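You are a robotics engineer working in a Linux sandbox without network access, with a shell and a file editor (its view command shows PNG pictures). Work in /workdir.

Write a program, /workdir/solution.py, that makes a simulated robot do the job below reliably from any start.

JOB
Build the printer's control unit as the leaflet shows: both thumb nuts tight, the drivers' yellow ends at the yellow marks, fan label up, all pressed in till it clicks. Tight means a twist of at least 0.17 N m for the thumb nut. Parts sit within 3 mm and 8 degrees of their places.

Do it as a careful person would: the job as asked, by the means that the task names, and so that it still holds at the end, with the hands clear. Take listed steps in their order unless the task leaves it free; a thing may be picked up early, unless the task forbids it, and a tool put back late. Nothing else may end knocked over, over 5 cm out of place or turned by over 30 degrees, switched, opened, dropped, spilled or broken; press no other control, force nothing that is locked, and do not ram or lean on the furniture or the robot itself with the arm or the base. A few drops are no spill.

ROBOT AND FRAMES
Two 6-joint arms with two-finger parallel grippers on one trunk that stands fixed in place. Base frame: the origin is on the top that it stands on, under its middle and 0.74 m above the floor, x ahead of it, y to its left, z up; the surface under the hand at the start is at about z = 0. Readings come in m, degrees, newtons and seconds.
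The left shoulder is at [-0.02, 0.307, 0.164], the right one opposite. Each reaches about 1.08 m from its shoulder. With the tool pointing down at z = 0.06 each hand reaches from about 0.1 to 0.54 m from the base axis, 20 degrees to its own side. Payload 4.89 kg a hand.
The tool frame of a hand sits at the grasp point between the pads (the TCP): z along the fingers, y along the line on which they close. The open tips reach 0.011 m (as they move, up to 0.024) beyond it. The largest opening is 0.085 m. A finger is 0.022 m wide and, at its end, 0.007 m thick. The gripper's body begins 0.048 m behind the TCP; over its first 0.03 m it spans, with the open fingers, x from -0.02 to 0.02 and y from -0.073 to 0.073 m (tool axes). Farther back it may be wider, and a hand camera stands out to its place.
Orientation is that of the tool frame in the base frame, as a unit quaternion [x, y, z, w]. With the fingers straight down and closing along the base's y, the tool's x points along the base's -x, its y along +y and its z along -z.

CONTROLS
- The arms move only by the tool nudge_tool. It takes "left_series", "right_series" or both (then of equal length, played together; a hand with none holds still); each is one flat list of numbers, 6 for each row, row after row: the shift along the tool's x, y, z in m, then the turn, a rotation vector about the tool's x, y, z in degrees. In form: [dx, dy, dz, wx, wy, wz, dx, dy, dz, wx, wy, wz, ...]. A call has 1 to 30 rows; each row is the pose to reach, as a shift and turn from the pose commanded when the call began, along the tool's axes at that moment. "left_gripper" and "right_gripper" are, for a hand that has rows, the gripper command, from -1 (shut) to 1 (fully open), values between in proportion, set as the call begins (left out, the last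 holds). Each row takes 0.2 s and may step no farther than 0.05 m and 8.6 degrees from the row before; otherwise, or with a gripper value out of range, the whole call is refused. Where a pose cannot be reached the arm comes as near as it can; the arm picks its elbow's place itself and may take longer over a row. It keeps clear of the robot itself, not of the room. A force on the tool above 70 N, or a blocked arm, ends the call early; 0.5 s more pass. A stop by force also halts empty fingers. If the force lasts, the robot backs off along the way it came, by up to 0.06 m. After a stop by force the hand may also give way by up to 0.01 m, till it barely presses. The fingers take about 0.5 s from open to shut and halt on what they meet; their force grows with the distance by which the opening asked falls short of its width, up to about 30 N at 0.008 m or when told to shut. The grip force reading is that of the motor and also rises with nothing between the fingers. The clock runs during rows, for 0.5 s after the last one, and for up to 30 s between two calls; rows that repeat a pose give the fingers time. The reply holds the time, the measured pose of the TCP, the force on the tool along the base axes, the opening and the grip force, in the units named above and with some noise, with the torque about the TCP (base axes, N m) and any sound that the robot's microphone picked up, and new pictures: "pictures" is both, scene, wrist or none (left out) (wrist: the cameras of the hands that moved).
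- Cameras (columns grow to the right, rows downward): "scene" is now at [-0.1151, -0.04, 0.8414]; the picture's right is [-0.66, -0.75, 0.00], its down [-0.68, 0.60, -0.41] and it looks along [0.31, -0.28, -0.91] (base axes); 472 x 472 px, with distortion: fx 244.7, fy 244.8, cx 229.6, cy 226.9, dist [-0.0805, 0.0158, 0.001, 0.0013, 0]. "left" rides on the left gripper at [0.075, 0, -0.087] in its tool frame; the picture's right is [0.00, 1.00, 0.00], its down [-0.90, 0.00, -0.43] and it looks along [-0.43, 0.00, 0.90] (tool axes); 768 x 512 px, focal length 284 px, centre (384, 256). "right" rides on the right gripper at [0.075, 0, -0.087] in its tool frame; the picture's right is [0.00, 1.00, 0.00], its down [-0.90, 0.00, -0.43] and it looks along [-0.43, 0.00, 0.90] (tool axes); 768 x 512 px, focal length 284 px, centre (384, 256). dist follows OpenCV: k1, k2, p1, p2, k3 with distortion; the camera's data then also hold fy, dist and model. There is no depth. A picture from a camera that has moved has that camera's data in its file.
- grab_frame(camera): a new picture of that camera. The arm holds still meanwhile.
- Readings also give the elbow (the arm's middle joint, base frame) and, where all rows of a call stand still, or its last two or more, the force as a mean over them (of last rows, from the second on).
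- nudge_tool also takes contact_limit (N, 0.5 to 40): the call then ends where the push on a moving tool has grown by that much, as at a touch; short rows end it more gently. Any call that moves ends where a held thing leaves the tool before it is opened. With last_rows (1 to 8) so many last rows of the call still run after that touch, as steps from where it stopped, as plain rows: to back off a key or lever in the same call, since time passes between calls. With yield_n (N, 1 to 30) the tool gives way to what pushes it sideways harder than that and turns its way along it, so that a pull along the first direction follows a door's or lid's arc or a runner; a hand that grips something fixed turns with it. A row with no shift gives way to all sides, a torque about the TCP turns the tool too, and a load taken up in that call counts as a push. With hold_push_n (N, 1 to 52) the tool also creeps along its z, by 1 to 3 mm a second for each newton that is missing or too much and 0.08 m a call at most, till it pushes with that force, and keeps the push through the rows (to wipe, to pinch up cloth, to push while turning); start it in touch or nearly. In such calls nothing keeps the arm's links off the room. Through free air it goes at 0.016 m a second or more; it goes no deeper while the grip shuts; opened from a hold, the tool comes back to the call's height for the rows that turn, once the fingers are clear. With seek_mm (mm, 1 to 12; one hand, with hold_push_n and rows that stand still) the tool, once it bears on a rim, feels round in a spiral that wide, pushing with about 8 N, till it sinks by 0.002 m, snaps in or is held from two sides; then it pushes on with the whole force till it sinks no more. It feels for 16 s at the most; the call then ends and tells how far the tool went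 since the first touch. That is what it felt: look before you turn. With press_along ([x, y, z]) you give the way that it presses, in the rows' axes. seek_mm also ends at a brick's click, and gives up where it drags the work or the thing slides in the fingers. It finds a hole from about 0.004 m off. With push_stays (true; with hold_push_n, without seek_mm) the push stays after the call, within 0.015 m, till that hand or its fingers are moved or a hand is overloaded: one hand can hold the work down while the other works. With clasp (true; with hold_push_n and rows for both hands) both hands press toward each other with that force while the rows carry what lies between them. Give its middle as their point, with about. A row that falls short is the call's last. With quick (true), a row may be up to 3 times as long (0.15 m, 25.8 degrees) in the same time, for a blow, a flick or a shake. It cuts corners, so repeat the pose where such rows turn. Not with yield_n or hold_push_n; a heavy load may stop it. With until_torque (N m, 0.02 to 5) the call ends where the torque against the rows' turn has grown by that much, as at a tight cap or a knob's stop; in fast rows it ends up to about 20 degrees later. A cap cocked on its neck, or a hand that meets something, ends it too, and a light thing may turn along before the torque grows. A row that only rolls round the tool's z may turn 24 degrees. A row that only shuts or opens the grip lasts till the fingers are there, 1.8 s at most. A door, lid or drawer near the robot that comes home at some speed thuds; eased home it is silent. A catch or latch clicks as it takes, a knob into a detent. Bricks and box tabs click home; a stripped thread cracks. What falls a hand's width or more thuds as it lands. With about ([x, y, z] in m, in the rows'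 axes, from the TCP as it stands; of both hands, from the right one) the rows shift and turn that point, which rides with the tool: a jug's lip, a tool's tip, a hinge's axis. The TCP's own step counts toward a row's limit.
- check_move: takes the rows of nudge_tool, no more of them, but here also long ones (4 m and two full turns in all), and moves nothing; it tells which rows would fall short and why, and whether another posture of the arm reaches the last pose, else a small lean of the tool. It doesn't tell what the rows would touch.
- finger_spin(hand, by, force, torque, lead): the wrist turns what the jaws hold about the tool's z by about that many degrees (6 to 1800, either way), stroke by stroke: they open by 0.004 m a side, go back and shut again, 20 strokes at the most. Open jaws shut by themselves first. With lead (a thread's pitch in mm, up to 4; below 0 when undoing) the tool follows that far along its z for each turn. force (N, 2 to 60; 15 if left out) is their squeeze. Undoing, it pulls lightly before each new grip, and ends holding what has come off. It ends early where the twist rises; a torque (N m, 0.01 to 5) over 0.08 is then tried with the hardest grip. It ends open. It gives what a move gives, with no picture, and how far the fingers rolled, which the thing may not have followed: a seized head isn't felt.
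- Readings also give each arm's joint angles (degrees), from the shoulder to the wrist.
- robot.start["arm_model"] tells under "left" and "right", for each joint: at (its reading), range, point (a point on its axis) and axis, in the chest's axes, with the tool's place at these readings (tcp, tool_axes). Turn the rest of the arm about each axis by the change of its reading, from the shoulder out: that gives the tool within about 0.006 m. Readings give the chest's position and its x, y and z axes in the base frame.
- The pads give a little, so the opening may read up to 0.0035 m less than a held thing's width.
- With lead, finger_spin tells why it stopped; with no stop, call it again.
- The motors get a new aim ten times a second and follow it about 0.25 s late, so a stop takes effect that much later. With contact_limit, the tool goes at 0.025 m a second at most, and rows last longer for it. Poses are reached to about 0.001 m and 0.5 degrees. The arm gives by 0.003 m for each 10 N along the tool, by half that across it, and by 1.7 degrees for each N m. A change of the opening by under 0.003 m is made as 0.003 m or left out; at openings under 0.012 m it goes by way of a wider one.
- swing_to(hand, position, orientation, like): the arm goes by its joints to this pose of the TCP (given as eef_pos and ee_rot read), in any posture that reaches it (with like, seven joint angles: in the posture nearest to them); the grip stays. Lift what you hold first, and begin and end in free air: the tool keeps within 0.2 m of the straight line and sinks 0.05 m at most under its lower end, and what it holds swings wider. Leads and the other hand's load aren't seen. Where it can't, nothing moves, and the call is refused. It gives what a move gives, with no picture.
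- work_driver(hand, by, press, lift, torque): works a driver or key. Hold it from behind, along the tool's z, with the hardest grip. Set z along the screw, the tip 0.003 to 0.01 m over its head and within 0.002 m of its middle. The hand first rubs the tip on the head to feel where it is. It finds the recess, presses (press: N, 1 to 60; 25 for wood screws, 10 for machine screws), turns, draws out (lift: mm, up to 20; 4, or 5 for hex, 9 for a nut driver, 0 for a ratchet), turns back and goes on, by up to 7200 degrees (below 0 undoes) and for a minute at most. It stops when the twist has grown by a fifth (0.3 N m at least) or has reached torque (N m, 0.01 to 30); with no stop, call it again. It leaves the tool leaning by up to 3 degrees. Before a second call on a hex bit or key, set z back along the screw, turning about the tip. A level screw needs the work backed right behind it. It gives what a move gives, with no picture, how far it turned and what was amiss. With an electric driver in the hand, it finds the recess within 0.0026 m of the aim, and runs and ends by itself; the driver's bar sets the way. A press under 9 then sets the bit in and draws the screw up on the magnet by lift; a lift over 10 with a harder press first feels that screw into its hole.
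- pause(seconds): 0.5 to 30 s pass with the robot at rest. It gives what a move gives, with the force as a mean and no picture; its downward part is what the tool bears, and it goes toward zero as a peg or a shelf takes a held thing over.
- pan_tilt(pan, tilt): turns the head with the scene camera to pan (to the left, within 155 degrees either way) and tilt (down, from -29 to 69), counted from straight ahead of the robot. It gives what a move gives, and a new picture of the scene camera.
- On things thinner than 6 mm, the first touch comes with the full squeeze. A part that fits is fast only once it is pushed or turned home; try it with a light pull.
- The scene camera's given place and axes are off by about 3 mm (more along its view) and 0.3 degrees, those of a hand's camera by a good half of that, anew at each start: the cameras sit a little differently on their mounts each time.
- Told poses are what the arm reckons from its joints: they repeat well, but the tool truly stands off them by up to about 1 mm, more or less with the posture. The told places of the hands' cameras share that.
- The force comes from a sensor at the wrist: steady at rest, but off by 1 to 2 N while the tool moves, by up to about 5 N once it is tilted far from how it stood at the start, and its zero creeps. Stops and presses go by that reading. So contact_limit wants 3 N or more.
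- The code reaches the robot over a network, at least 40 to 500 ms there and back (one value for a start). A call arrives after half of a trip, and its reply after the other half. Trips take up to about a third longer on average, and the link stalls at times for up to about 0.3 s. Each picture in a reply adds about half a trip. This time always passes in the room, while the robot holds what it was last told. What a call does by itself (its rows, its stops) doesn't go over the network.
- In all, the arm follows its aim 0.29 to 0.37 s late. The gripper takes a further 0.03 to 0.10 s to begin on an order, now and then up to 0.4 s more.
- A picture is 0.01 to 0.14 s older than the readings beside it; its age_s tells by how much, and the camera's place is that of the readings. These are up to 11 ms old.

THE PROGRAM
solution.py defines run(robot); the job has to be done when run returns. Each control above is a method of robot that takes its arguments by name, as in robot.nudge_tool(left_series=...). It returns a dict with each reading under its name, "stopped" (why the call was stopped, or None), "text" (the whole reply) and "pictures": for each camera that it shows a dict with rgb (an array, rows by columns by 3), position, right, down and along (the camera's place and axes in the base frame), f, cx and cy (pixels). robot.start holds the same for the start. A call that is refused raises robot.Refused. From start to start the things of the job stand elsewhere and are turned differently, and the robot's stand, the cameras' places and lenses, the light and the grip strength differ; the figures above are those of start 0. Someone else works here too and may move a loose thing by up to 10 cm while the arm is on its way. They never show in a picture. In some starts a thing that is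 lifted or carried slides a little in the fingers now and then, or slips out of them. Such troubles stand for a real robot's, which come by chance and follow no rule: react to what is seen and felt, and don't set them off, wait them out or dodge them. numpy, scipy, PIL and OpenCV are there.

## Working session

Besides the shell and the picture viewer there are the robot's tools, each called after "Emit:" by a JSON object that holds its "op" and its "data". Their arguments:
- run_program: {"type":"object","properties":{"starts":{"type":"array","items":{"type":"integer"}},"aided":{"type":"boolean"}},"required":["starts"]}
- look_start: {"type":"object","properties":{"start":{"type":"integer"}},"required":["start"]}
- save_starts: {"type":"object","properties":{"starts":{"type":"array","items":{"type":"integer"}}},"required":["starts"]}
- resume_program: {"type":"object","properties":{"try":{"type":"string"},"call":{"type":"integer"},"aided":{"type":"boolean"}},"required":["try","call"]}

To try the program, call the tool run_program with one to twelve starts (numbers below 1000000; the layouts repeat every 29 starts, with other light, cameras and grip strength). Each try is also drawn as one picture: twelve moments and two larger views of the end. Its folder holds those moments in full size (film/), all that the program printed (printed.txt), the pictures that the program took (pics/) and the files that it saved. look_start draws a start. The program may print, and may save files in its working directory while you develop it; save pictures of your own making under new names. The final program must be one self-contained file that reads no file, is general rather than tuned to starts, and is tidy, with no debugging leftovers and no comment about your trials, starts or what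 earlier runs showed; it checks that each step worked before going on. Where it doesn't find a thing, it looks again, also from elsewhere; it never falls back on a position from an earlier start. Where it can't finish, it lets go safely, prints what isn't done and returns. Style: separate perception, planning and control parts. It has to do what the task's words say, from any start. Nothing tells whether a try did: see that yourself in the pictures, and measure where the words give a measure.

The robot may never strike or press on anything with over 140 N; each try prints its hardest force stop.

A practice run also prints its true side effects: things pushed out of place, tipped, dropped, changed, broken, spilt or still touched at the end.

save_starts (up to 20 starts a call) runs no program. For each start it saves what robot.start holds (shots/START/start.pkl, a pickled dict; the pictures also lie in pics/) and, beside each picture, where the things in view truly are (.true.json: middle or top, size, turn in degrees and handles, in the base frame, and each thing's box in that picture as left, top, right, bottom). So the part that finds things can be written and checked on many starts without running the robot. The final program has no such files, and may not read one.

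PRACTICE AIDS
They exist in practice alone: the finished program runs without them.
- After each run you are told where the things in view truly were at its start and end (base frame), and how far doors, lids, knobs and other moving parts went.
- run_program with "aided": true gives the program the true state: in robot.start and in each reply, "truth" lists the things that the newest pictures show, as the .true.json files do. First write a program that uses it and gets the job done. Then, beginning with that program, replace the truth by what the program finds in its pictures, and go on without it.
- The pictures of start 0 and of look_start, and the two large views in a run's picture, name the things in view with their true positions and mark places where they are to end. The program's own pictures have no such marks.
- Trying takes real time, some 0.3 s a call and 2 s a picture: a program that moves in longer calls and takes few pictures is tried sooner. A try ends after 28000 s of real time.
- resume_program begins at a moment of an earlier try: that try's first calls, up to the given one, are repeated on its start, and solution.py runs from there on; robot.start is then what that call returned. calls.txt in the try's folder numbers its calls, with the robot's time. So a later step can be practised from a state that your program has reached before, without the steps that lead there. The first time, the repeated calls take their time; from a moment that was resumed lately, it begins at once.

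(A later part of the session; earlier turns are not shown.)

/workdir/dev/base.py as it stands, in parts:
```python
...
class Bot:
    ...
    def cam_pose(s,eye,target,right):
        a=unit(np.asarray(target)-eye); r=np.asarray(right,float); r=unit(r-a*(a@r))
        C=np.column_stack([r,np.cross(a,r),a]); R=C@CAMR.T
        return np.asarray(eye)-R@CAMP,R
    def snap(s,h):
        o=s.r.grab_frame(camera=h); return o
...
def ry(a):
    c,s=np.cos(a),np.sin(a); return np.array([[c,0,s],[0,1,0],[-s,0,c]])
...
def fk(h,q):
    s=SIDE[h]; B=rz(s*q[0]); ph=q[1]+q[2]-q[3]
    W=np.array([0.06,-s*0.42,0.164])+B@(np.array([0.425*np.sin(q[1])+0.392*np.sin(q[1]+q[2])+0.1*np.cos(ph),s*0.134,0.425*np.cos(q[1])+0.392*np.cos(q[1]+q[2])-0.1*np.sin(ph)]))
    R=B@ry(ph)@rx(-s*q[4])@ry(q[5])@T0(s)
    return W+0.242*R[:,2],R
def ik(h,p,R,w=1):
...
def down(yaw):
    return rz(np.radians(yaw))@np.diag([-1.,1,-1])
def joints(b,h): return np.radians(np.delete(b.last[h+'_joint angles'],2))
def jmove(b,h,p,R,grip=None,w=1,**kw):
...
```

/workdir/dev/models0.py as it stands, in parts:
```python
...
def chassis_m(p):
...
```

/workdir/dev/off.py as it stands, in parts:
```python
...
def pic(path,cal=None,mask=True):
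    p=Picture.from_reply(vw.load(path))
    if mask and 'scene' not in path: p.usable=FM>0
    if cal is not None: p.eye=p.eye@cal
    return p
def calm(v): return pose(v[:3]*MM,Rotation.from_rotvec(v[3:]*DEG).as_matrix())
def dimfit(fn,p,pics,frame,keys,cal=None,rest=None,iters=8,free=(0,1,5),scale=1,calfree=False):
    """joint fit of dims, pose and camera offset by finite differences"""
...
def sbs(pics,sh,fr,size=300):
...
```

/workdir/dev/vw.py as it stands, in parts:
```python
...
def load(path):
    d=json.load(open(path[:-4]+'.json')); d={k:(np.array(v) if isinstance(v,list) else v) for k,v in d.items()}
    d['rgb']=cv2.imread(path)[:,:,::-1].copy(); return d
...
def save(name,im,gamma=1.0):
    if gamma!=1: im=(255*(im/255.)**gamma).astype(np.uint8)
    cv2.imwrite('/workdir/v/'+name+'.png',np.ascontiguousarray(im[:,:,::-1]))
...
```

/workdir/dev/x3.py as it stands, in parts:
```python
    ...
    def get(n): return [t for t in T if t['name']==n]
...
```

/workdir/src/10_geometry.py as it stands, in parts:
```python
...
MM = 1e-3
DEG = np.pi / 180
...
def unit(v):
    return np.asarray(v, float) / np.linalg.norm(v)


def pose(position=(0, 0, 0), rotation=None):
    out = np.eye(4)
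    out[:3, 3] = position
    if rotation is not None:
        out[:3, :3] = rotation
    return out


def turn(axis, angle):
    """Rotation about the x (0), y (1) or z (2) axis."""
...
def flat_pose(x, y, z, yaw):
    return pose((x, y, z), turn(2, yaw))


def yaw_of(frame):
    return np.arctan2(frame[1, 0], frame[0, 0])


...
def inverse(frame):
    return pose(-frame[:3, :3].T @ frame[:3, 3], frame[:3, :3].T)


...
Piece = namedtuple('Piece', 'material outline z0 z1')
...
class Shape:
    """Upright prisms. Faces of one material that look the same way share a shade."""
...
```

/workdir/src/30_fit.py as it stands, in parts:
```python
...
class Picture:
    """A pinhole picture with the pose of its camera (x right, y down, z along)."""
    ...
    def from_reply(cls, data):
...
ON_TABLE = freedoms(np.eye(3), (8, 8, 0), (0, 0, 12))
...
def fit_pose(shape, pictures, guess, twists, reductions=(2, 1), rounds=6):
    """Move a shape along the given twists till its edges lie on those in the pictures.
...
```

View /workdir/v/b.png

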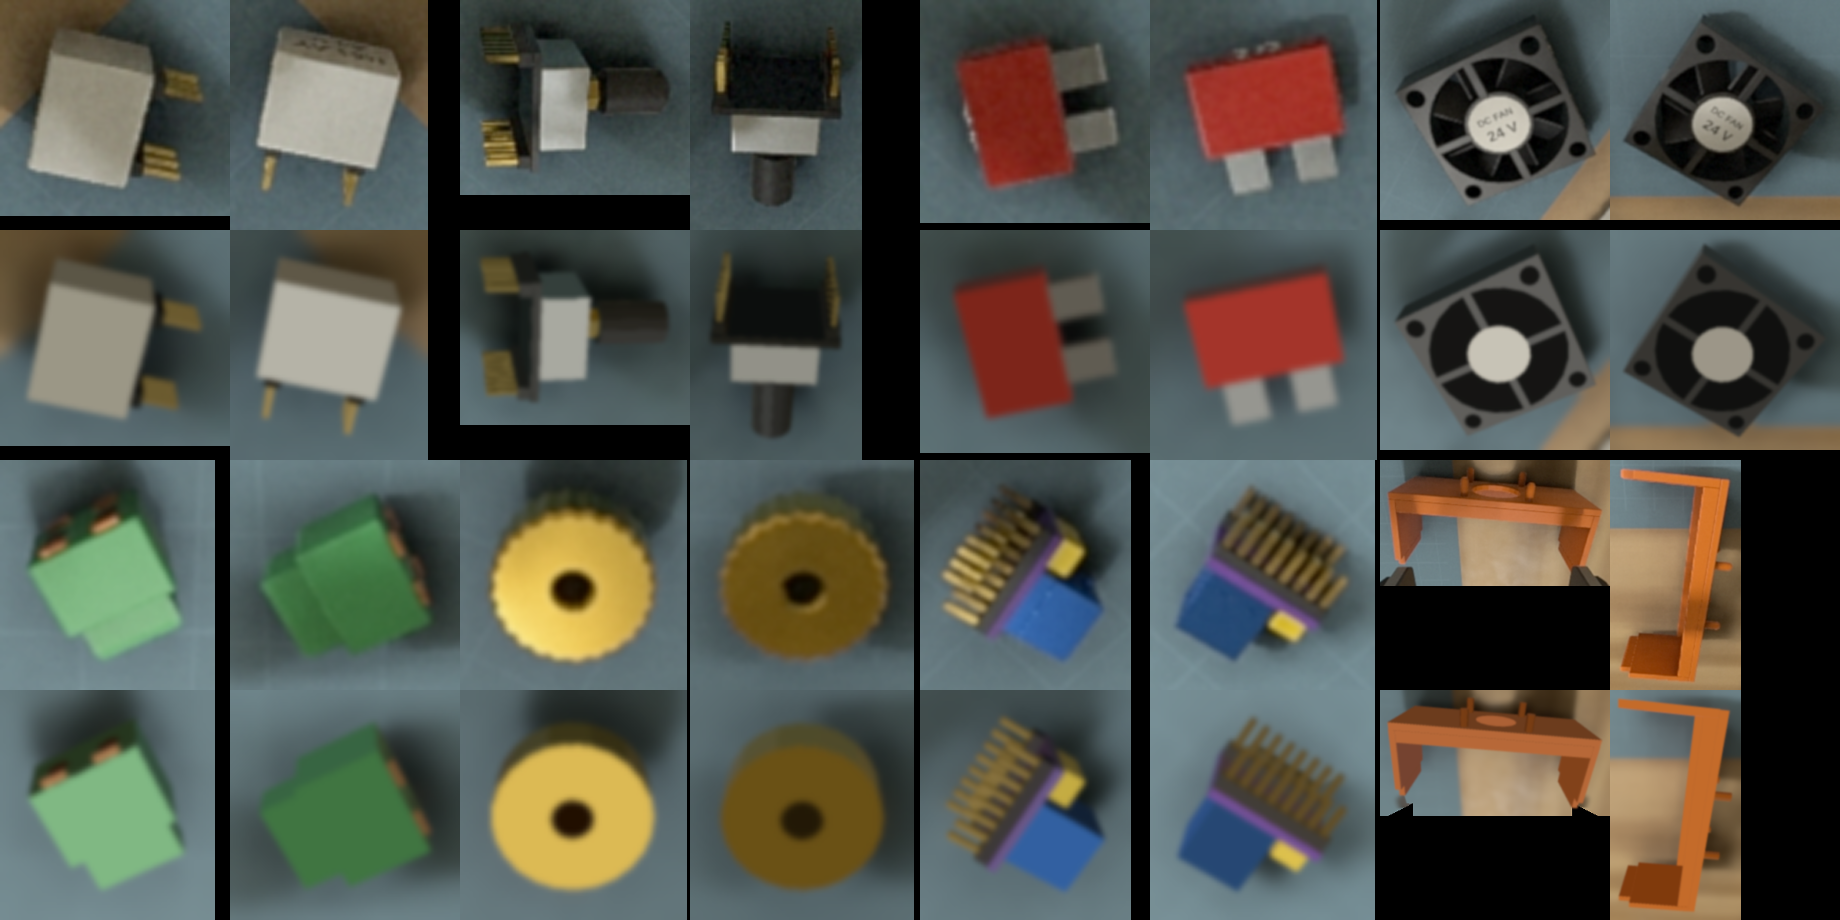

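View /workdir/v/a.png

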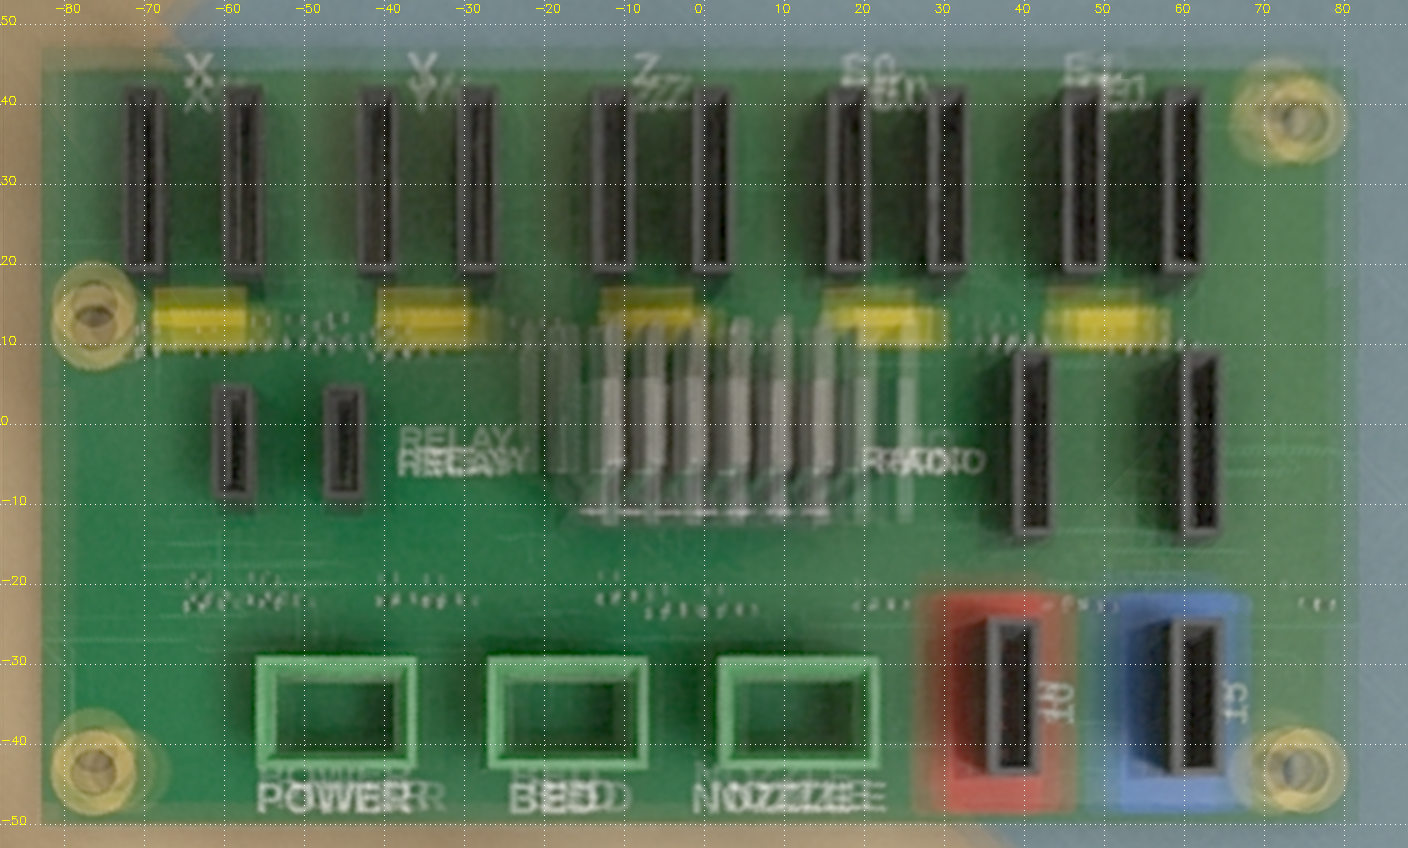

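```bash
cd /workdir; cat > dev/t4.py <<'E'
exec(open('/workdir/dev/off.py').read())
import pickle
D='/workdir/runs/005_start1/pics/'
_,_,cal=pickle.load(open('/workdir/dev/board2.pkl','rb')); C=calm(cal)
pics=[pic(D+f'{n:03d}_left.png',C) for n in (49,50,52,53,54,56)]
p={}; sh=Shape(chassis_m(p)); fr=flat_pose(.269,-.082,0,83*DEG)
fr,lk=fit_pose(sh,pics,fr,ON_TABLE,(4,2)); print(fr[:3,3],yaw_of(fr)/DEG,lk)
fr,c=dimfit(chassis_m,p,pics,fr,[k for k in p if k not in('owall',)],iters=4,scale=4)
fr,c=dimfit(chassis_m,p,pics,fr,[k for k in p],iters=4,scale=2,calfree=True)
pickle.dump((p,fr),open('/workdir/dev/chassis.pkl','wb'))
for q in pics: q.eye=q.eye@calm(c)
a=np.hstack(sbs([pics[1],pics[4]],Shape(chassis_m(p)),fr,700))
a=np.vstack([a[:400],a[700:1100]])
ims=[vw.load(f)['rgb'][280:512,100:384] for f in [D+'013_left.png','/workdir/shots/7/pics/000_right.png']]
b=np.hstack([cv2.resize(i,(700,572),interpolation=cv2.INTER_CUBIC) for i in ims]); b=(255*(b/255.)**.55).astype(np.uint8)
vw.save('a',np.vstack([a,b]))
E
timeout 550 python3 dev/t4.py
```

```text
[ 0.268 -0.081  0.   ] 83.15614310116764 0.44294703006744385
like [0.577 0.551 0.667 0.65  0.529 0.523] last step 1.35 cal [0. 0. 0. 0. 0. 0.] pos [268.326 -82.344   0.   ] tw [ 0.263 -1.094  0.     0.     0.    -0.257]
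{'t': 3.34, 'bx': -48.54, 'by': 0.17, 'sr': 5.67, 'sh': 7.75, 'pr': 3.54, 'ph0': 17.17, 'ph1': 24.95, 'ox': -49.67, 'oy': 62.46, 'ow': 47.15, 'od': 10.92, 'oh': 11.13, 'px': 105.64, 'py': 5.17, 'pw': 74.8, 'pd': 109.6, 'pz': 40.35, 'lx': 107.66, 'ly': -22.18, 'lw': 61.45, 'ld': 45.62, 'kx': 107.94, 'ky': -58.06, 'kw': 56.45, 'kd': 11.34, 'kh': 16.86}
like [0.481 0.485 0.585 0.686 0.46  0.583] last step 0.41 cal [ 0.395 -0.366  0.51   0.021 -0.191  0.111] pos [268.285 -82.656   0.   ] tw [-0.041 -0.312  0.     0.     0.    -0.176]
{'t': 3.74, 'bx': -48.21, 'by': 0.46, 'sr': 5.74, 'sh': 5.11, 'pr': 4.35, 'ph0': 16.8, 'ph1': 23.92, 'ox': -49.75, 'oy': 62.34, 'ow': 47.58, 'od': 11.45, 'oh': 11.35, 'owall': 2.73, 'px': 105.97, 'py': 5.62, 'pw': 73.68, 'pd': 108.94, 'pz': 39.62, 'lx': 107.93, 'ly': -22.39, 'lw': 60.21, 'ld': 46.41, 'kx': 108.74, 'ky': -57.91, 'kw': 57.71, 'kd': 9.67, 'kh': 18.15}
```

View /workdir/v/a.png

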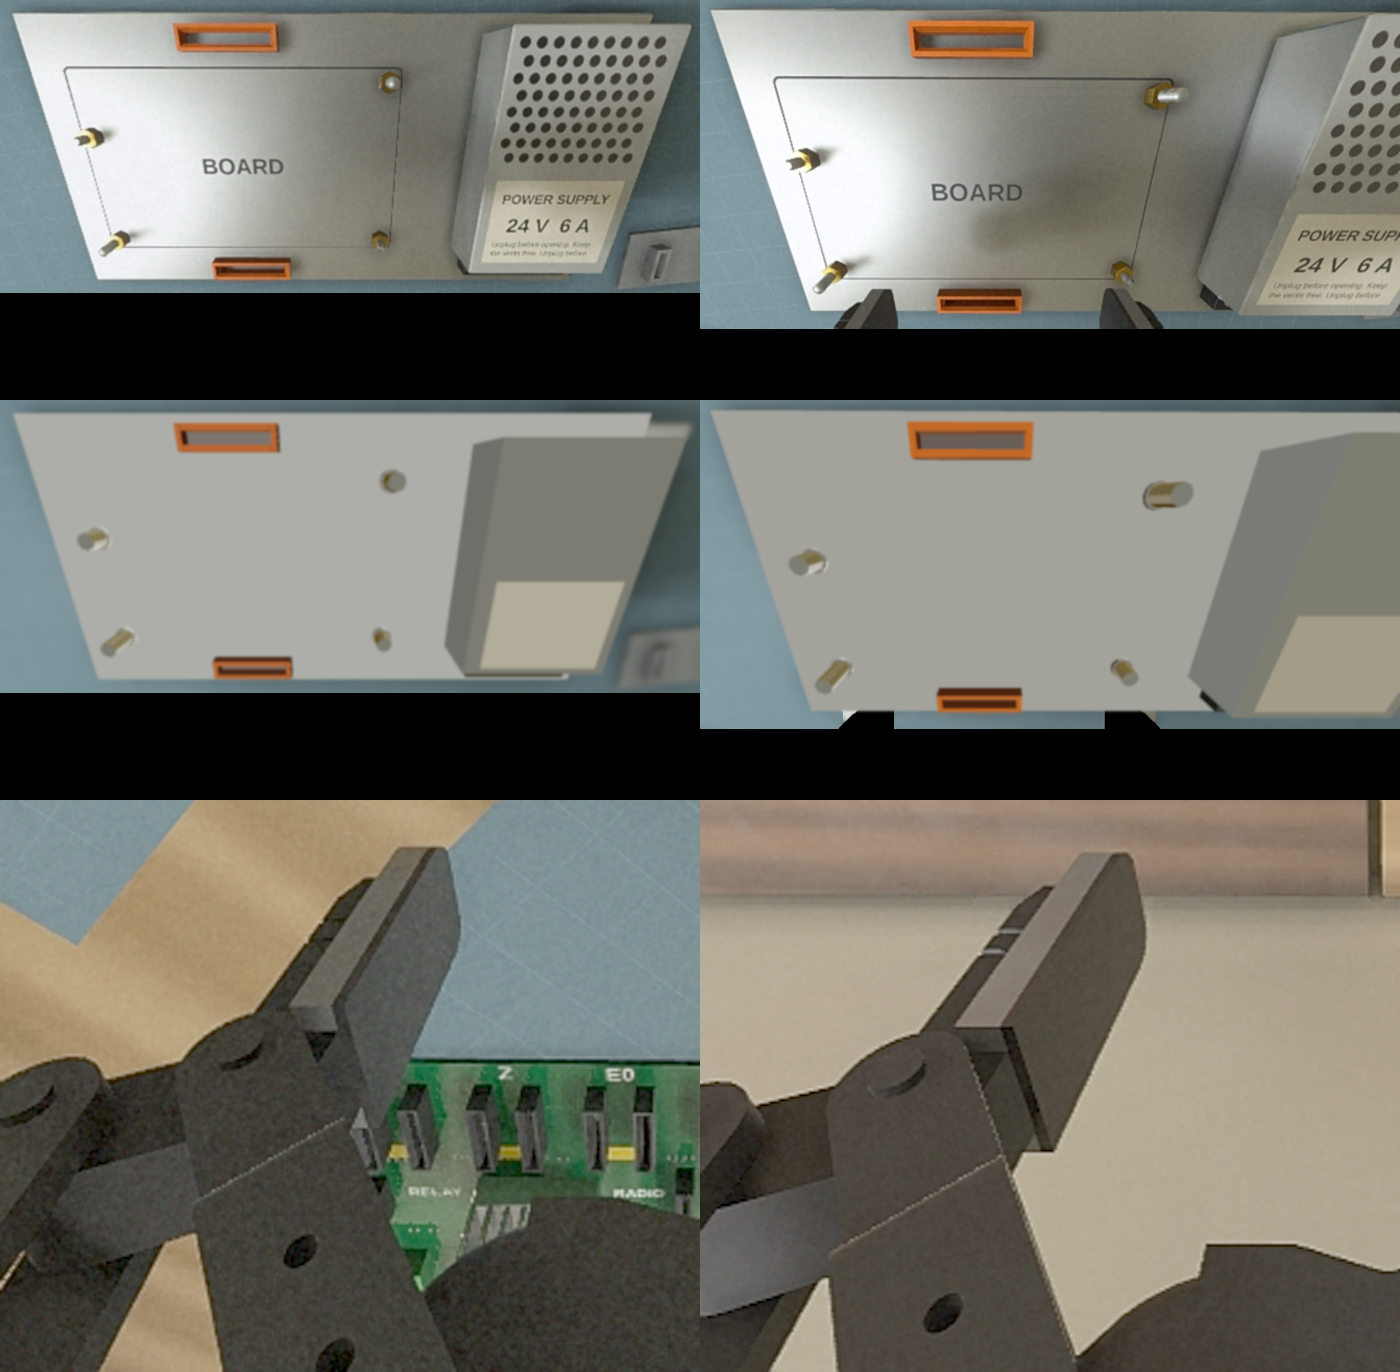

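```bash
cd /workdir; cat >> dev/models0.py <<'E'
def pads_m(p):
    g=lambda k,v:p.setdefault(k,v)
    # frame: x tool x, y = -tool z, z = tool y
    w=g('w',11.); tip=g('tip',11.); c=g('c',2.5); back=g('back',-26.5); a=g('a',42.6); t=g('t',7.)
    o=np.array([(-w,back),(w,back),(w,tip-c),(w-c*.3,tip-c*.3),(w-c,tip),(-w+c,tip),(-w+c*.3,tip-c*.3),(-w,tip-c)]); o[:,0]+=g('x0',0.); o=(o*(1,-1))[::-1]*MM
    P=[]
    for s,n in((-1,'left'),(1,'right')):
        for m,(u,v) in(('pad',(a,a+g('t0',1.3))),('finger',(a+p['t0'],a+t))):
            lo,hi=sorted((s*u,s*v)); P.append(Piece(m+' '+n,o,lo*MM,hi*MM))
    return P
E
cat > dev/t5.py <<'E'
exec(open('/workdir/dev/off.py').read())
import pickle
D='/workdir/runs/005_start1/pics/'
_,_,cal=pickle.load(open('/workdir/dev/board2.pkl','rb')); C=calm(cal)
NOM=pose((0.075,0,-0.087),np.column_stack([[0,1,0],unit([-0.9036,0,-0.4284]),unit([-0.4284,0,0.9036])]))
st=pickle.load(open('/workdir/shots/1/start.pkl','rb'))
for s in range(0,29,4):
  st=pickle.load(open(f'/workdir/shots/{s}/start.pkl','rb'))
  for h in('left','right'):
    T=pose(st[h+'_eef_pos'],Rotation.from_quat(st[h+'_ee_rot']).as_matrix()); q=Picture.from_reply(st['pictures'][h]); M=inverse(T)@q.eye
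    print(s,h,M[:3,3]*1000,M[:3,2].round(4),q.focal,q.centre,st['pictures'][h].get('dist'),st[h+'_finger_gap'])
st=pickle.load(open('/workdir/shots/1/start.pkl','rb')); T=pose(st['left_eef_pos'],Rotation.from_quat(st['left_ee_rot']).as_matrix()); M=inverse(T)@Picture.from_reply(st['pictures']['left']).eye
U=np.zeros((512,768),np.uint8); poly=np.array([(258,280),(305,280),(305,350),(262,418),(240,412),(234,372),(226,360),(252,310)])
cv2.fillPoly(U,[poly],1); cv2.fillPoly(U,[np.c_[767-poly[:,0],poly[:,1]]],1)
pics=[]
for n in (0,14,22,23,31,34,41,44):
    q=pic(D+f'{n:03d}_left.png'); q.eye=M@C; q.usable=U>0; pics.append(q)
p={}; pads_m(p); fr=pose((0,0,0),turn(0,-90*DEG))
fr,c=dimfit(pads_m,p,pics,fr,['w','tip','c','back','a','x0','t'],iters=8,free=(1,))
vw.save('a',np.hstack([i[:160] for i in sbs(pics[:2],Shape(pads_m(p)),fr,600)[:1]]+[i[600:760] for i in sbs(pics[:2],Shape(pads_m(p)),fr,600)[:1]]))
pics=[pic(D+f'{n:03d}_left.png',C) for n in (49,50,52,53,54,56)]
_,fr=pickle.load(open('/workdir/dev/chassis.pkl','rb')); fr=flat_pose(.2683,-.0825,0,83*DEG)
p=dict(bx=-50,ox=-50,ow=47,od=10.5,oy=62,owall=1.8,py=9,pd=112,px=108,pw=72,ly=-22.3,ld=46,sr=4.8,sh=11,pr=2.3,ph0=18,ph1=26)
chassis_m(p)
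fr,c=dimfit(chassis_m,p,pics,fr,['py','pd','px','pw','lx','ly','ld','lw'],iters=3,scale=4)
fr,c=dimfit(chassis_m,p,pics,fr,['t','bx','by','sr','sh','ph0','ph1','ox','oy','ow','od','oh','py','pd','px','pw','pz','lx','ly'],iters=4,scale=1)
pickle.dump((p,fr),open('/workdir/dev/chassis.pkl','wb'))
a=np.hstack(sbs([pics[1],pics[4]],Shape(chassis_m(p)),fr,600))
b=cv2.imread('/workdir/v/a.png')[:,:,::-1]
vw.save('a',np.vstack([b,a[:280],a[600:880]]))
E
timeout 550 python3 dev/t5.py
```

```text
0 left [ 75.001  -0.25  -87.7  ] [-0.428  0.     0.904] 284.2 [383.5 255.5] None 0.0853
0 right [ 76.024   0.404 -87.352] [-0.428 -0.     0.904] 284.2 [383.5 255.5] None 0.0853
4 left [ 75.699   0.351 -87.5  ] [-0.429 -0.     0.903] 284.2 [383.5 255.5] None 0.0853
4 right [ 74.3  -0.1 -87.4] [-0.429  0.     0.903] 284.2 [383.5 255.5] None 0.0853
8 left [ 74.6  -0.3 -87.3] [-0.431 -0.001  0.902] 284.2 [383.5 255.5] None 0.0852
8 right [ 76.     -0.225 -87.701] [-0.431 -0.002  0.902] 284.2 [383.5 255.5] None 0.0852
12 left [ 74.675  -0.2   -87.351] [-0.43   0.001  0.903] 284.2 [383.5 255.5] None 0.0853
12 right [ 76.225  -0.275 -87.552] [-0.429  0.     0.903] 284.2 [383.5 255.5] None 0.0853
16 left [ 75.601  -0.349 -87.4  ] [-0.431 -0.     0.902] 284.2 [383.5 255.5] None 0.0852
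16 right [ 75.2   0.7 -87.4] [-0.431 -0.     0.902] 284.2 [383.5 255.5] None 0.0852
20 left [ 75.1   0.2 -87.6] [-0.431 -0.002  0.902] 284.2 [383.5 255.5] None 0.0852
20 right [ 75.129  -0.874 -87.349] [-0.431 -0.001  0.902] 284.2 [383.5 255.5] None 0.0852
24 left [ 75.1  -0.4 -87.2] [-0.43  -0.001  0.903] 284.2 [383.5 255.5] None 0.0852
24 right [ 75.8   0.3 -87.5] [-0.43  -0.001  0.903] 284.2 [383.5 255.5] None 0.0852
28 left [ 75.    -0.05 -87.6 ] [-0.43   0.001  0.903] 284.2 [383.5 255.5] None 0.0851
28 right [ 75.599   0.276 -87.501] [-0.43   0.002  0.903] 284.2 [383.5 255.5] None 0.0851
like [0.916 0.719 0.849 0.821 0.763 0.871 0.801 0.859] last step 0.13 cal [0. 0. 0. 0. 0. 0.] pos [0.    0.055 0.   ] tw [0.    0.055 0.    0.    0.    0.   ]
{'w': 10.92, 'tip': 10.25, 'c': 3.92, 'back': -26.93, 'a': 42.45, 'x0': 1.03, 't': 6.29}
like [0.569 0.546 0.692 0.656 0.542 0.525] last step 0.63 cal [0. 0. 0. 0. 0. 0.] pos [268.411 -81.793   0.   ] tw [ 0.111  0.707  0.     0.     0.    -0.265]
{'py': 9.46, 'pd': 113.65, 'px': 105.1, 'pw': 74.16, 'lx': 107.6, 'ly': -21.98, 'ld': 47.76, 'lw': 61.31}
like [0.395 0.357 0.388 0.444 0.315 0.411] last step 0.35 cal [0. 0. 0. 0. 0. 0.] pos [268.314 -82.255   0.   ] tw [-0.097 -0.462  0.     0.     0.     0.118]
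{'t': 4.63, 'bx': -49.48, 'by': 0.08, 'sr': 4.79, 'sh': 10.89, 'ph0': 18.28, 'ph1': 24.94, 'ox': -50.12, 'oy': 61.88, 'ow': 47.07, 'od': 10.17, 'oh': 13.0, 'py': 8.42, 'pd': 114.33, 'px': 105.6, 'pw': 74.6, 'pz': 39.91, 'lx': 108.23, 'ly': -23.25}
```

View /workdir/v/a.png

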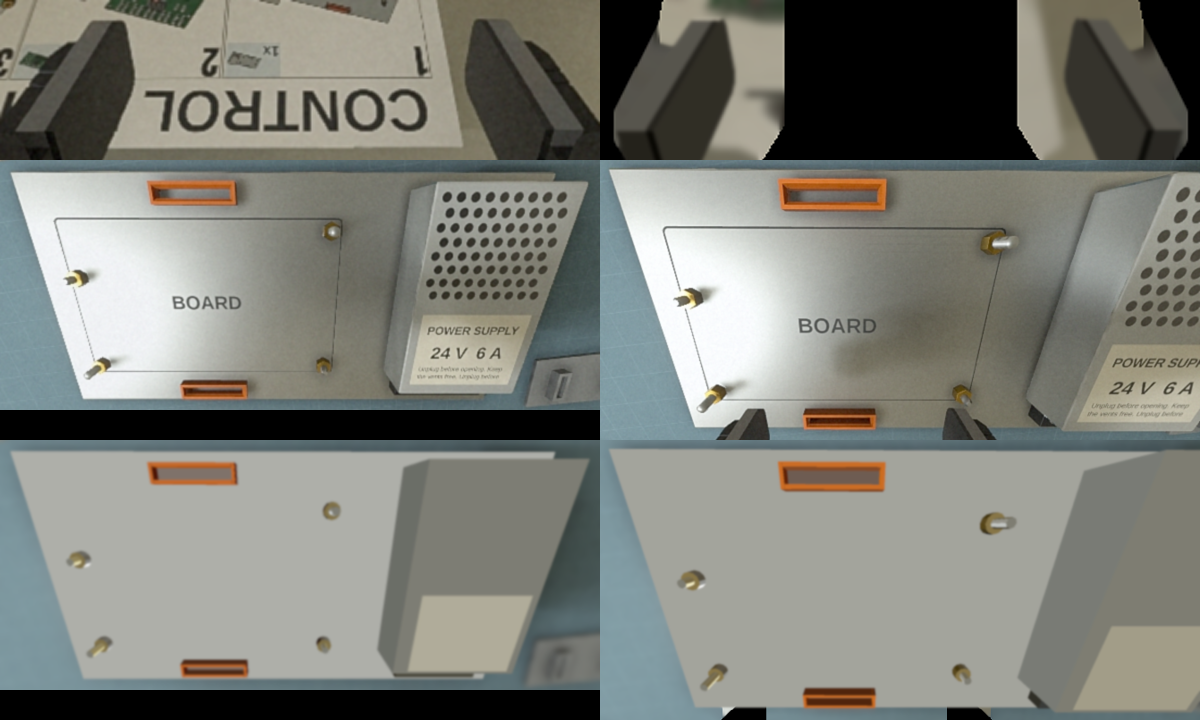

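```bash
cd /workdir; cat > dev/x4.py <<'E'
def run(robot):
    b=Bot(robot); b.r.left=700; b.r.wall=400
    import sys; sys.stdout=open('log.txt','w')
    T=robot.start['truth']
    ch=[t for t in T if t['name']=='controller chassis'][0]['centre']
    def T44(o,h):
        M=np.eye(4); M[:3,:3]=Rot.from_quat(o[h+'_ee_rot']).as_matrix(); M[:3,3]=o[h+'_eef_pos']; return M
    if abs(ch[1]+0.082)<0.003:
        h='left'
        jmove(b,h,[0.33,0.13,0.2],down(0))
        A=T44(b.last,h)
        def rel(name,rows,**k):
            nonlocal A
            o=b.r.nudge_tool(left_series=[float(x) for x in np.ravel(rows)],**k); b.last=o
            D=np.eye(4); D[:3,3]=rows[-1][:3]; D[:3,:3]=Rot.from_rotvec(rows[-1][3:],degrees=True).as_matrix(); A=A@D
            E=np.linalg.inv(A)@T44(o,h)
            s=''
            if o['pictures']:
                c=o['pictures'][h]; s=(np.linalg.inv(T44(o,h))@np.r_[c['position'],1])[:3].round(4)
            print('R',name,(E[:3,3]*1000).round(1),Rot.from_matrix(E[:3,:3]).as_rotvec(degrees=True).round(2),o['clock'],o['stopped'],s,o['left_finger_gap'],o['left_ft_force'])
        z=[0]*6
        for i in range(3): rel('still',[z],pictures='wrist')
        for i in range(3): rel('x.5',[[0.0005,0,0,0,0,0]])
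        for i in range(3): rel('y-.3',[[0,-0.0003,0,0,0,0]])
        for i in range(3): rel('rot',[[0,0,0,0.3,0,0]])
        for d in ([0.04,0,0],[-0.04,0,0],[0,0.04,0],[0,-0.04,0],[0,0,0.04],[0,0,-0.04]):
            rel('big%s'%d,[d+[0,0,0]],pictures='wrist'); rel('still',[z])
        rel('slowz',[[0,0,0.002*i,0,0,0] for i in range(1,6)])
        rel('contactz',[[0,0,0.01,0,0,0]],contact_limit=4)
        rel('quick',[[0,0.1*i,-0.02*i,0,0,20*i] for i in range(1,4)],quick=True); rel('still',[z])
        rel('quick',[[0,0,0,0,0,-20*i] for i in range(1,4)],quick=True); rel('still',[z])
        for g in (0,-0.4,-0.6,-0.65,-0.8,-1,1): rel('grip%s'%g,[z],left_gripper=g,pictures='wrist')
        print(b.last['text'])
        t=b.last['clock']; b.last=b.r.swing_to(hand='left',position=[0.33,0.0,0.2],orientation=list(Rot.from_matrix(down(90)).as_quat())); print('swing',b.last['clock']-t,b.last['text'])
        jmove(b,'left',[0.33,-0.05,0.2],down(180-45),grip=-0.5)
        jmove(b,'left',[0.33,-0.05,0.2],down(0),grip=-0.5)
        for tgt,eye,right in [([0.33,-0.05,0.29],[0.30,-0.27,0.30],[1,0,0])]:
            p,R=b.cam_pose(np.array(eye),tgt,right)
            jmove(b,'right',[0.4,-0.35,0.33],down(0))
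            jmove(b,'right',p-[0,0.03,0],R,pictures='both') or jmove(b,'right',*b.cam_pose(np.array(eye),tgt,[-1,0,0]),pictures='both')
        jmove(b,'left',[0.33,-0.03,0.2],down(90),grip=-0.5); b.snap('right')
        jmove(b,'left',[0.33,-0.03,0.2],down(90),grip=1); b.snap('right')
    else:
        h='right'
        jmove(b,'left',[0.35,0.45,0.3],down(0))
        jmove(b,h,[0.42,-0.45,0.2],down(0))
        rng=np.random.default_rng(int(ch[0]*1000)); res=[]
        q0=joints(b,h); p0,R0=b.pose(h)
        while len(res)<400:
            a=rng.uniform(-2.2,2.2); r=rng.uniform(0.1,0.36)
            p=np.array([0.06+r*np.cos(a),-0.42+r*np.sin(a),rng.uniform(0.01,0.12)])
            if rng.random()<0.25: p=np.array([rng.uniform(0,0.15),rng.uniform(-0.2,0.1),rng.uniform(0.01,0.2)])
            R=down(rng.uniform(-180,180))@ry(np.radians(rng.choice([0,0,0,-30,30,60,-60])))
            q=ik(h,p,R)
            if q is None: continue
            Q=[q0+(q-q0)*i/30 for i in range(1,31)]; P=[fk(h,x) for x in Q]
            rows=[np.r_[R0.T@(u[0]-p0),Rot.from_matrix(R0.T@u[1]).as_rotvec(degrees=True)] for u in P]
            try: o=b.r.check_move(right_series=[float(x) for x in np.ravel(rows)])['text']
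            except robot.Refused as e: o='refused '+str(e)
            res.append((Q,o))
        pickle.dump(res,open('oracle.pkl','wb'))
E
cat dev/base.py dev/x4.py > solution.py
```

```text
(no output)
```

Emit:
{"op": "run_program", "data": {"starts": [1,0], "aided": true}}

```text
start 1: the program ran to its end; ended at 65 s after 46 calls; force stops 0; side effects: none; picture: runs/007_start1/film.png
truly, at the start (base frame, m): controller chassis middle [0.269, -0.082, 0.02], turned 83.0 degrees; control board middle [0.181, 0.228, 0.014], turned -46.0 degrees; stepper driver middle [0.259, -0.309, 0.007], turned 11.0 degrees; terminal block middle [0.347, -0.331, 0.007], turned -153.0 degrees; terminal block middle [0.147, -0.134, 0.007], turned -85.0 degrees; terminal block middle [0.144, -0.235, 0.007], turned 144.0 degrees; blade fuse middle [0.317, 0.224, 0.003], turned -33.0 degrees; blade fuse middle [0.436, -0.116, 0.003], turned 83.0 degrees; relay middle [0.323, 0.306, 0.008], turned -148.0 degrees; radio module middle [0.436, 0.198, 0.009], turned 42.0 degrees; thumb nut middle [0.445, -0.057, 0.009], turned 121.0 degrees; thumb nut middle [0.42, 0.011, 0.009], turned 34.0 degrees; fan bridge middle [0.512, -0.331, 0.026], turned 85.0 degrees; board fan middle [0.441, -0.208, 0.008], turned 55.0 degrees; control unit leaflet middle [0.595, -0.048, 0.133], turned -90.0 degrees; fuse stand middle [0.353, 0.131, 0.006], turned -90.0 degrees
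truly, at the end (base frame, m): controller chassis middle [0.269, -0.082, 0.02], turned 83.0 degrees; control board middle [0.181, 0.228, 0.014], turned -46.0 degrees; stepper driver middle [0.092, -0.308, 0.007], turned 85.0 degrees; stepper driver middle [0.259, -0.309, 0.007], turned 11.0 degrees; terminal block middle [0.347, -0.331, 0.007], turned -153.0 degrees; terminal block middle [0.147, -0.134, 0.007], turned -85.0 degrees; terminal block middle [0.144, -0.235, 0.007], turned 144.0 degrees; blade fuse middle [0.317, 0.224, 0.003], turned -33.0 degrees; relay middle [0.323, 0.306, 0.008], turned -148.0 degrees; radio module middle [0.436, 0.198, 0.009], turned 42.0 degrees; thumb nut middle [0.445, -0.057, 0.009], turned 121.0 degrees; thumb nut middle [0.42, 0.011, 0.009], turned 34.0 degrees; fan bridge middle [0.512, -0.331, 0.026], turned 85.0 degrees; board fan middle [0.441, -0.208, 0.008], turned 55.0 degrees; fuse stand middle [0.353, 0.131, 0.006], turned -90.0 degrees; control unit leaflet middle [0.595, -0.048, 0.133], turned -90.0 degrees

start 0: the program ran to its end; ended at 41 s after 402 calls; force stops 0; side effects: none; picture: runs/007_start0/film.png
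truly, at the start (base frame, m): controller chassis middle [0.31, -0.488, 0.02], turned -90.0 degrees; control board middle [0.102, -0.225, 0.014], turned -144.0 degrees; stepper driver middle [0.164, -0.6, 0.007], turned 54.0 degrees; stepper driver middle [0.09, -0.649, 0.007], turned 177.0 degrees; stepper driver middle [0.233, -0.733, 0.007], turned -40.0 degrees; stepper driver middle [0.344, -0.743, 0.007], turned -22.0 degrees; terminal block middle [0.393, -0.678, 0.007], turned 54.0 degrees; terminal block middle [0.464, -0.522, 0.007], turned 139.0 degrees; terminal block middle [0.402, -0.795, 0.007], turned -58.0 degrees; blade fuse middle [0.431, -0.474, 0.003], turned 175.0 degrees; blade fuse middle [0.628, -0.14, 0.003], turned 82.0 degrees; relay middle [0.425, 0.007, 0.008], turned 138.0 degrees; radio module middle [0.481, -0.183, 0.009], turned -45.0 degrees; thumb nut middle [0.502, -0.359, 0.009], turned -114.0 degrees; thumb nut middle [0.448, -0.303, 0.009], turned -28.0 degrees; fan bridge middle [0.464, -0.669, 0.032], turned -1.0 degrees
truly, at the end (base frame, m): controller chassis middle [0.31, -0.488, 0.02], turned -90.0 degrees; control board middle [0.102, -0.225, 0.014], turned -144.0 degrees; stepper driver middle [0.395, -0.727, 0.007], turned -109.0 degrees; stepper driver middle [0.344, -0.743, 0.007], turned -22.0 degrees; terminal block middle [0.393, -0.678, 0.007], turned 54.0 degrees; terminal block middle [0.464, -0.522, 0.007], turned 139.0 degrees; terminal block middle [0.402, -0.795, 0.007], turned -58.0 degrees; blade fuse middle [0.431, -0.474, 0.003], turned 175.0 degrees; blade fuse middle [0.628, -0.14, 0.003], turned 82.0 degrees; relay middle [0.425, 0.007, 0.008], turned 138.0 degrees; radio module middle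 [0.481, -0.183, 0.009], turned -45.0 degrees; thumb nut middle [0.502, -0.359, 0.009], turned -114.0 degrees; thumb nut middle [0.448, -0.303, 0.009], turned -28.0 degrees; fan bridge middle [0.464, -0.669, 0.032], turned -1.0 degrees; board fan middle [0.445, -0.409, 0.008], turned -89.0 degrees; control unit leaflet middle [0.642, -0.414, 0.133], turned -90.0 degrees
```

```bash
cd /workdir; ls runs/007_start1 runs/007_start0; grep -v "wall" runs/007_start1/log.txt | cut -c1-150 | grep -v "^right_\|^chest\|^head" | head -90; python3 - <<'E'
import pickle,collections,re
r=pickle.load(open('/workdir/runs/007_start0/oracle.pkl','rb'))
C=collections.Counter(re.sub(r'-?[\d.]+','#',t)[:260] for q,t in r)
for k,v in C.most_common(8): print(v,k)
print([t for q,t in r if 'every' not in t][0])
E
```

```text
runs/007_start0:
calls.txt
film
film.png
log.txt
oracle.pkl
pics
printed.txt
solution.py

runs/007_start1:
calls.txt
film
film.png
log.txt
pics
printed.txt
solution.py
jmove left [0.33 0.13 0.2 ] err [ 0.     -0.0002 -0.0003] 0.16 None [27.3, -12.9, 0.0, 123.3, 110.5, 90.0, 27.2] t 2.4
R still [-0.2 -0.1  0. ] [0.   0.11 0.  ] 3.4 None [ 0.0757  0.0001 -0.0875] 0.0852 [0.7, -1.0, 1.2]
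R still [-0.2 -0.1  0. ] [0.   0.11 0.  ] 4.5 None [ 0.0757  0.0001 -0.0875] 0.0852 [0.6, -0.9, 1.3]
R still [-0.2 -0.1  0. ] [0.   0.11 0.  ] 5.5 None [ 0.0757  0.0001 -0.0875] 0.0852 [0.4, -0.8, 1.2]
R x.5 [ 0.2 -0.1 -0.1] [0.   0.11 0.  ] 6.6 None  0.0852 [0.0, -0.5, 0.7]
R x.5 [-0.3 -0.1 -0.1] [0.   0.11 0.  ] 7.6 None  0.0852 [0.0, 0.0, 0.7]
R x.5 [0.3 0.3 0.1] [0.   0.11 0.  ] 8.6 None  0.0852 [-0.1, 0.1, 0.6]
R y-.3 [ 0.3  0.6 -0. ] [0.   0.11 0.  ] 9.6 None  0.0852 [-0.2, 0.1, 0.6]
R y-.3 [ 0.3 -0.4  0.1] [0.   0.11 0.  ] 10.6 None  0.0852 [-0.1, 0.1, 0.9]
R y-.3 [ 0.3 -0.1  0.1] [0.   0.11 0.  ] 11.5 None  0.0852 [0.0, -0.1, 0.9]
R rot [ 0.3 -0.1  0.1] [-0.3   0.11 -0.  ] 12.5 None  0.0852 [0.1, 0.0, 0.9]
R rot [-0.6  0.1 -0.1] [-0.14  0.11 -0.  ] 13.5 None  0.0852 [-0.3, -0.8, 1.1]
R rot [-0.7  0.3 -0. ] [ 0.13  0.23 -0.  ] 14.5 None  0.0852 [-0.2, -1.1, 0.6]
R big[0.04, 0, 0] [0.2 0.1 0. ] [ 0.13 -0.   -0.  ] 15.5 None [ 0.0755  0.0001 -0.0872] 0.0852 [-0.2, -0.6, 0.2]
R still [-0.  -0.1 -0.1] [ 0.13  0.23 -0.  ] 16.5 None  0.0852 [0.1, -0.5, 0.2]
R big[-0.04, 0, 0] [-0.4  0.1 -0.2] [ 0.13  0.34 -0.  ] 17.5 None [ 0.0757  0.0002 -0.0873] 0.0852 [-0.5, -0.5, 0.2]
R still [-0.1 -0.  -0.2] [ 0.13  0.23 -0.  ] 18.6 None  0.0852 [-0.3, -0.5, 0.2]
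R big[0, 0.04, 0] [ 0.1 -0.1  0.6] [ 0.25  0.23 -0.  ] 19.6 None [ 0.0753 -0.     -0.0875] 0.0852 [-0.6, -0.2, 0.5]
R still [-0.  -0.3  0.5] [ 0.13  0.23 -0.  ] 20.6 None  0.0852 [-0.3, 0.0, 0.4]
R big[0, -0.04, 0] [ 0.1 -0.3 -0.2] [-0.1   0.23 -0.  ] 21.6 None [ 0.0758  0.     -0.0874] 0.0852 [0.1, 0.1, 0.1]
R still [ 0.1 -0.1 -0.2] [ 0.13  0.23 -0.  ] 22.7 None  0.0852 [-0.1, 0.3, -0.1]
R big[0, 0, 0.04] [-0.1  0.1  0.2] [ 0.13  0.34 -0.  ] 23.7 None [ 0.0755 -0.0001 -0.0872] 0.0852 [0.0, -1.1, 0.1]
R still [-0.   0.1  0. ] [ 0.13  0.23 -0.  ] 24.8 None  0.0852 [0.3, -0.8, 0.0]
R big[0, 0, -0.04] [ 0.1 -0.3 -0.4] [ 0.25  0.11 -0.  ] 25.8 None [ 0.0756 -0.0002 -0.0872] 0.0852 [0.1, -0.9, 0.3]
R still [-0.  -0.3 -0.2] [ 0.13  0.23 -0.  ] 26.8 None  0.0852 [0.1, -1.1, 0.3]
R slowz [ 0.  -0.2 -0.4] [ 0.13  0.23 -0.  ] 28.6 None  0.0852 [0.9, -0.2, 0.4]
R contactz [ 0.3  0.2 -0.2] [ 0.13  0.23 -0.  ] 29.8 None  0.0852 [0.4, -0.2, 0.8]
R quick [ 0.5 -0.8  0.3] [ 0.1  -0.22 -0.21] 31.4 None  0.0852 [-0.8, -0.5, 0.2]
R still [ 0.7 -0.9  0.2] [ 0.07  0.19 -0.21] 32.4 None  0.0852 [0.5, -1.2, -0.1]
R quick [ 0.2 -0.1  0.5] [ 0.02  0.11 -0.35] 33.8 None  0.0852 [0.1, -0.5, 0.3]
R still [ 0.2 -0.2  0.5] [ 0.02  0.11 -0.23] 34.8 None  0.0852 [0.2, -0.3, 0.5]
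R grip0 [ 0.2 -0.2  0.5] [ 0.02  0.11 -0.23] 36.2 None [ 0.0756 -0.0003 -0.0876] 0.0432 [0.0, -0.3, 0.2]
R grip-0.4 [ 0.2 -0.2  0.6] [ 0.02  0.11 -0.23] 37.5 None [ 0.0756 -0.0003 -0.0876] 0.0252 [-0.1, -0.5, 0.5]
R grip-0.6 [ 0.3 -0.5 -0.5] [-0.1   0.11 -0.23] 38.7 None [ 0.0753  0.0002 -0.0875] 0.0173 [0.0, -0.4, 0.1]
R grip-0.65 [ 0.3 -0.4 -0.4] [-0.1   0.11 -0.23] 40.5 None [ 0.0753  0.0001 -0.0875] 0.0139 [0.1, -0.6, 0.2]
R grip-0.8 [ 0.3 -0.4 -0.4] [-0.1   0.11 -0.23] 41.5 None [ 0.0753  0.0001 -0.0875] 0.0084 [0.0, -0.1, 0.1]
R grip-1 [ 0.3 -0.4 -0.4] [-0.1   0.11 -0.23] 42.8 None [ 0.0753  0.0001 -0.0875] 0.0 [-0.1, 0.0, 0.2]
R grip1 [ 0.3 -0.4 -0.3] [-0.1   0.11 -0.23] 44.5 None [ 0.0753  0.0002 -0.0875] 0.0852 [0.0, -0.1, 0.4]
clock: 44.5
left_eef_pos: [0.3287, 0.4291, 0.2353]
left_ee_rot: [-0.001, 1.0, -0.007, 0.0]
left_ft_force: [0.0, -0.1, 0.4]
left_mean force: [0.17, -0.25, 0.23]
left_torque: [0.02, 0.0, 0.01]
left_finger_gap: 0.0852
left_grasp_force: 0.0
left_joint angles: [-32.6, -37.4, 0.0, 130.8, 93.0, 89.3, -32.5]
left_elbow: [-0.1541, 0.275, 0.5019]
left joints allow a turn about the tool's z of: [140.0, -200.0]
swing 4.299999999999997 clock: 48.8
left_eef_pos: [0.3296, -0.0003, 0.2]
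left_ee_rot: [-0.707, 0.708, 0.001, 0.001]
left_ft_force: [-0.2, 0.6, -0.5]
left_torque: [-0.07, -0.01, 0.01]
left_finger_gap: 0.0852
left_grasp_force: 0.0
left_joint angles: [41.8, 2.4, 0.0, 109.5, 111.8, 90.1, 131.7]
left_elbow: [0.0689, 0.4031, 0.589]
no ik left [0.33, -0.05, 0.2]
jmove left [ 0.33 -0.05  0.2 ] err [0.0004 0.0006 0.    ] 0.26 None [45.7, 8.0, 0.0, 103.4, 111.5, 89.8, 45.7] t 52.1
jmove right [ 0.4  -0.35  0.33] err [0.0005 0.0006 0.0001] 0.11 None [-11.0, -23.7, 0.0, 111.0, 87.3, 90.0, -11.0] t 54.3
jmove right [ 0.3149 -0.1918  0.2646] err [-0.0002  0.0001 -0.0001] 0.24 None [-34.8, 7.3, 0.0, 143.0, 17.8, 34.8, -37.2] t 59.1
jmove left [ 0.33 -0.03  0.2 ] err [ 0.0005 -0.0005  0.0002] 0.23 None [44.3, 5.9, 0.0, 105.7, 111.6, 90.1, 134.5] t 62.7
jmove left [ 0.33 -0.03  0.2 ] err [-0.0006  0.0002  0.0002] 0.23 None [44.3, 5.8, 0.0, 105.9, 111.6, 90.1, 134.1] t 64.7
230 every row is in reach
19 right hand would fall short: row # (row #: the arm would meet the robot's body; short by # m and # degrees; no clear posture reaches the last pose from here; it does with the tool turned by [#, #, #] degrees about the base axes)
11 right hand would fall short: row #, # (row #: the arm would meet the robot's body; short by # m and # degrees; no clear posture reaches the last pose from here; it does with the tool turned by [#, #, #] degrees about the base axes)
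11 right hand would fall short: row #, #, # (row #: the arm would meet the robot's body; short by # m and # degrees; no clear posture reaches the last pose from here; it does with the tool turned by [#, #, #] degrees about the base axes)
7 right hand would fall short: row #, #, #, #, #, # (row #: the arm would meet the robot's body; short by # m and # degrees; no clear posture reaches the last pose from here; it does with the tool turned by [#, #, #] degrees about the base axes)
7 right hand would fall short: row # (row #: joint # at its end (# is at the shoulder); short by # m and # degrees; another posture of the arm reaches the last pose)
6 right hand would fall short: row #, # (row #: joint # at its end (# is at the shoulder); short by # m and # degrees; another posture of the arm reaches the last pose)
6 right hand would fall short: row #, #, # (row #: joint # at its end (# is at the shoulder); short by # m and # degrees; another posture of the arm reaches the last pose)
right hand would fall short: row 15, 16, 17, 18, 19, 20, 21, 22, 23, 24, 25, 26, 27, 28, 29, 30 (row 15: the arm would meet the robot's body; short by 0.004 m and 2.0 degrees; no clear posture reaches the last pose from here)
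```

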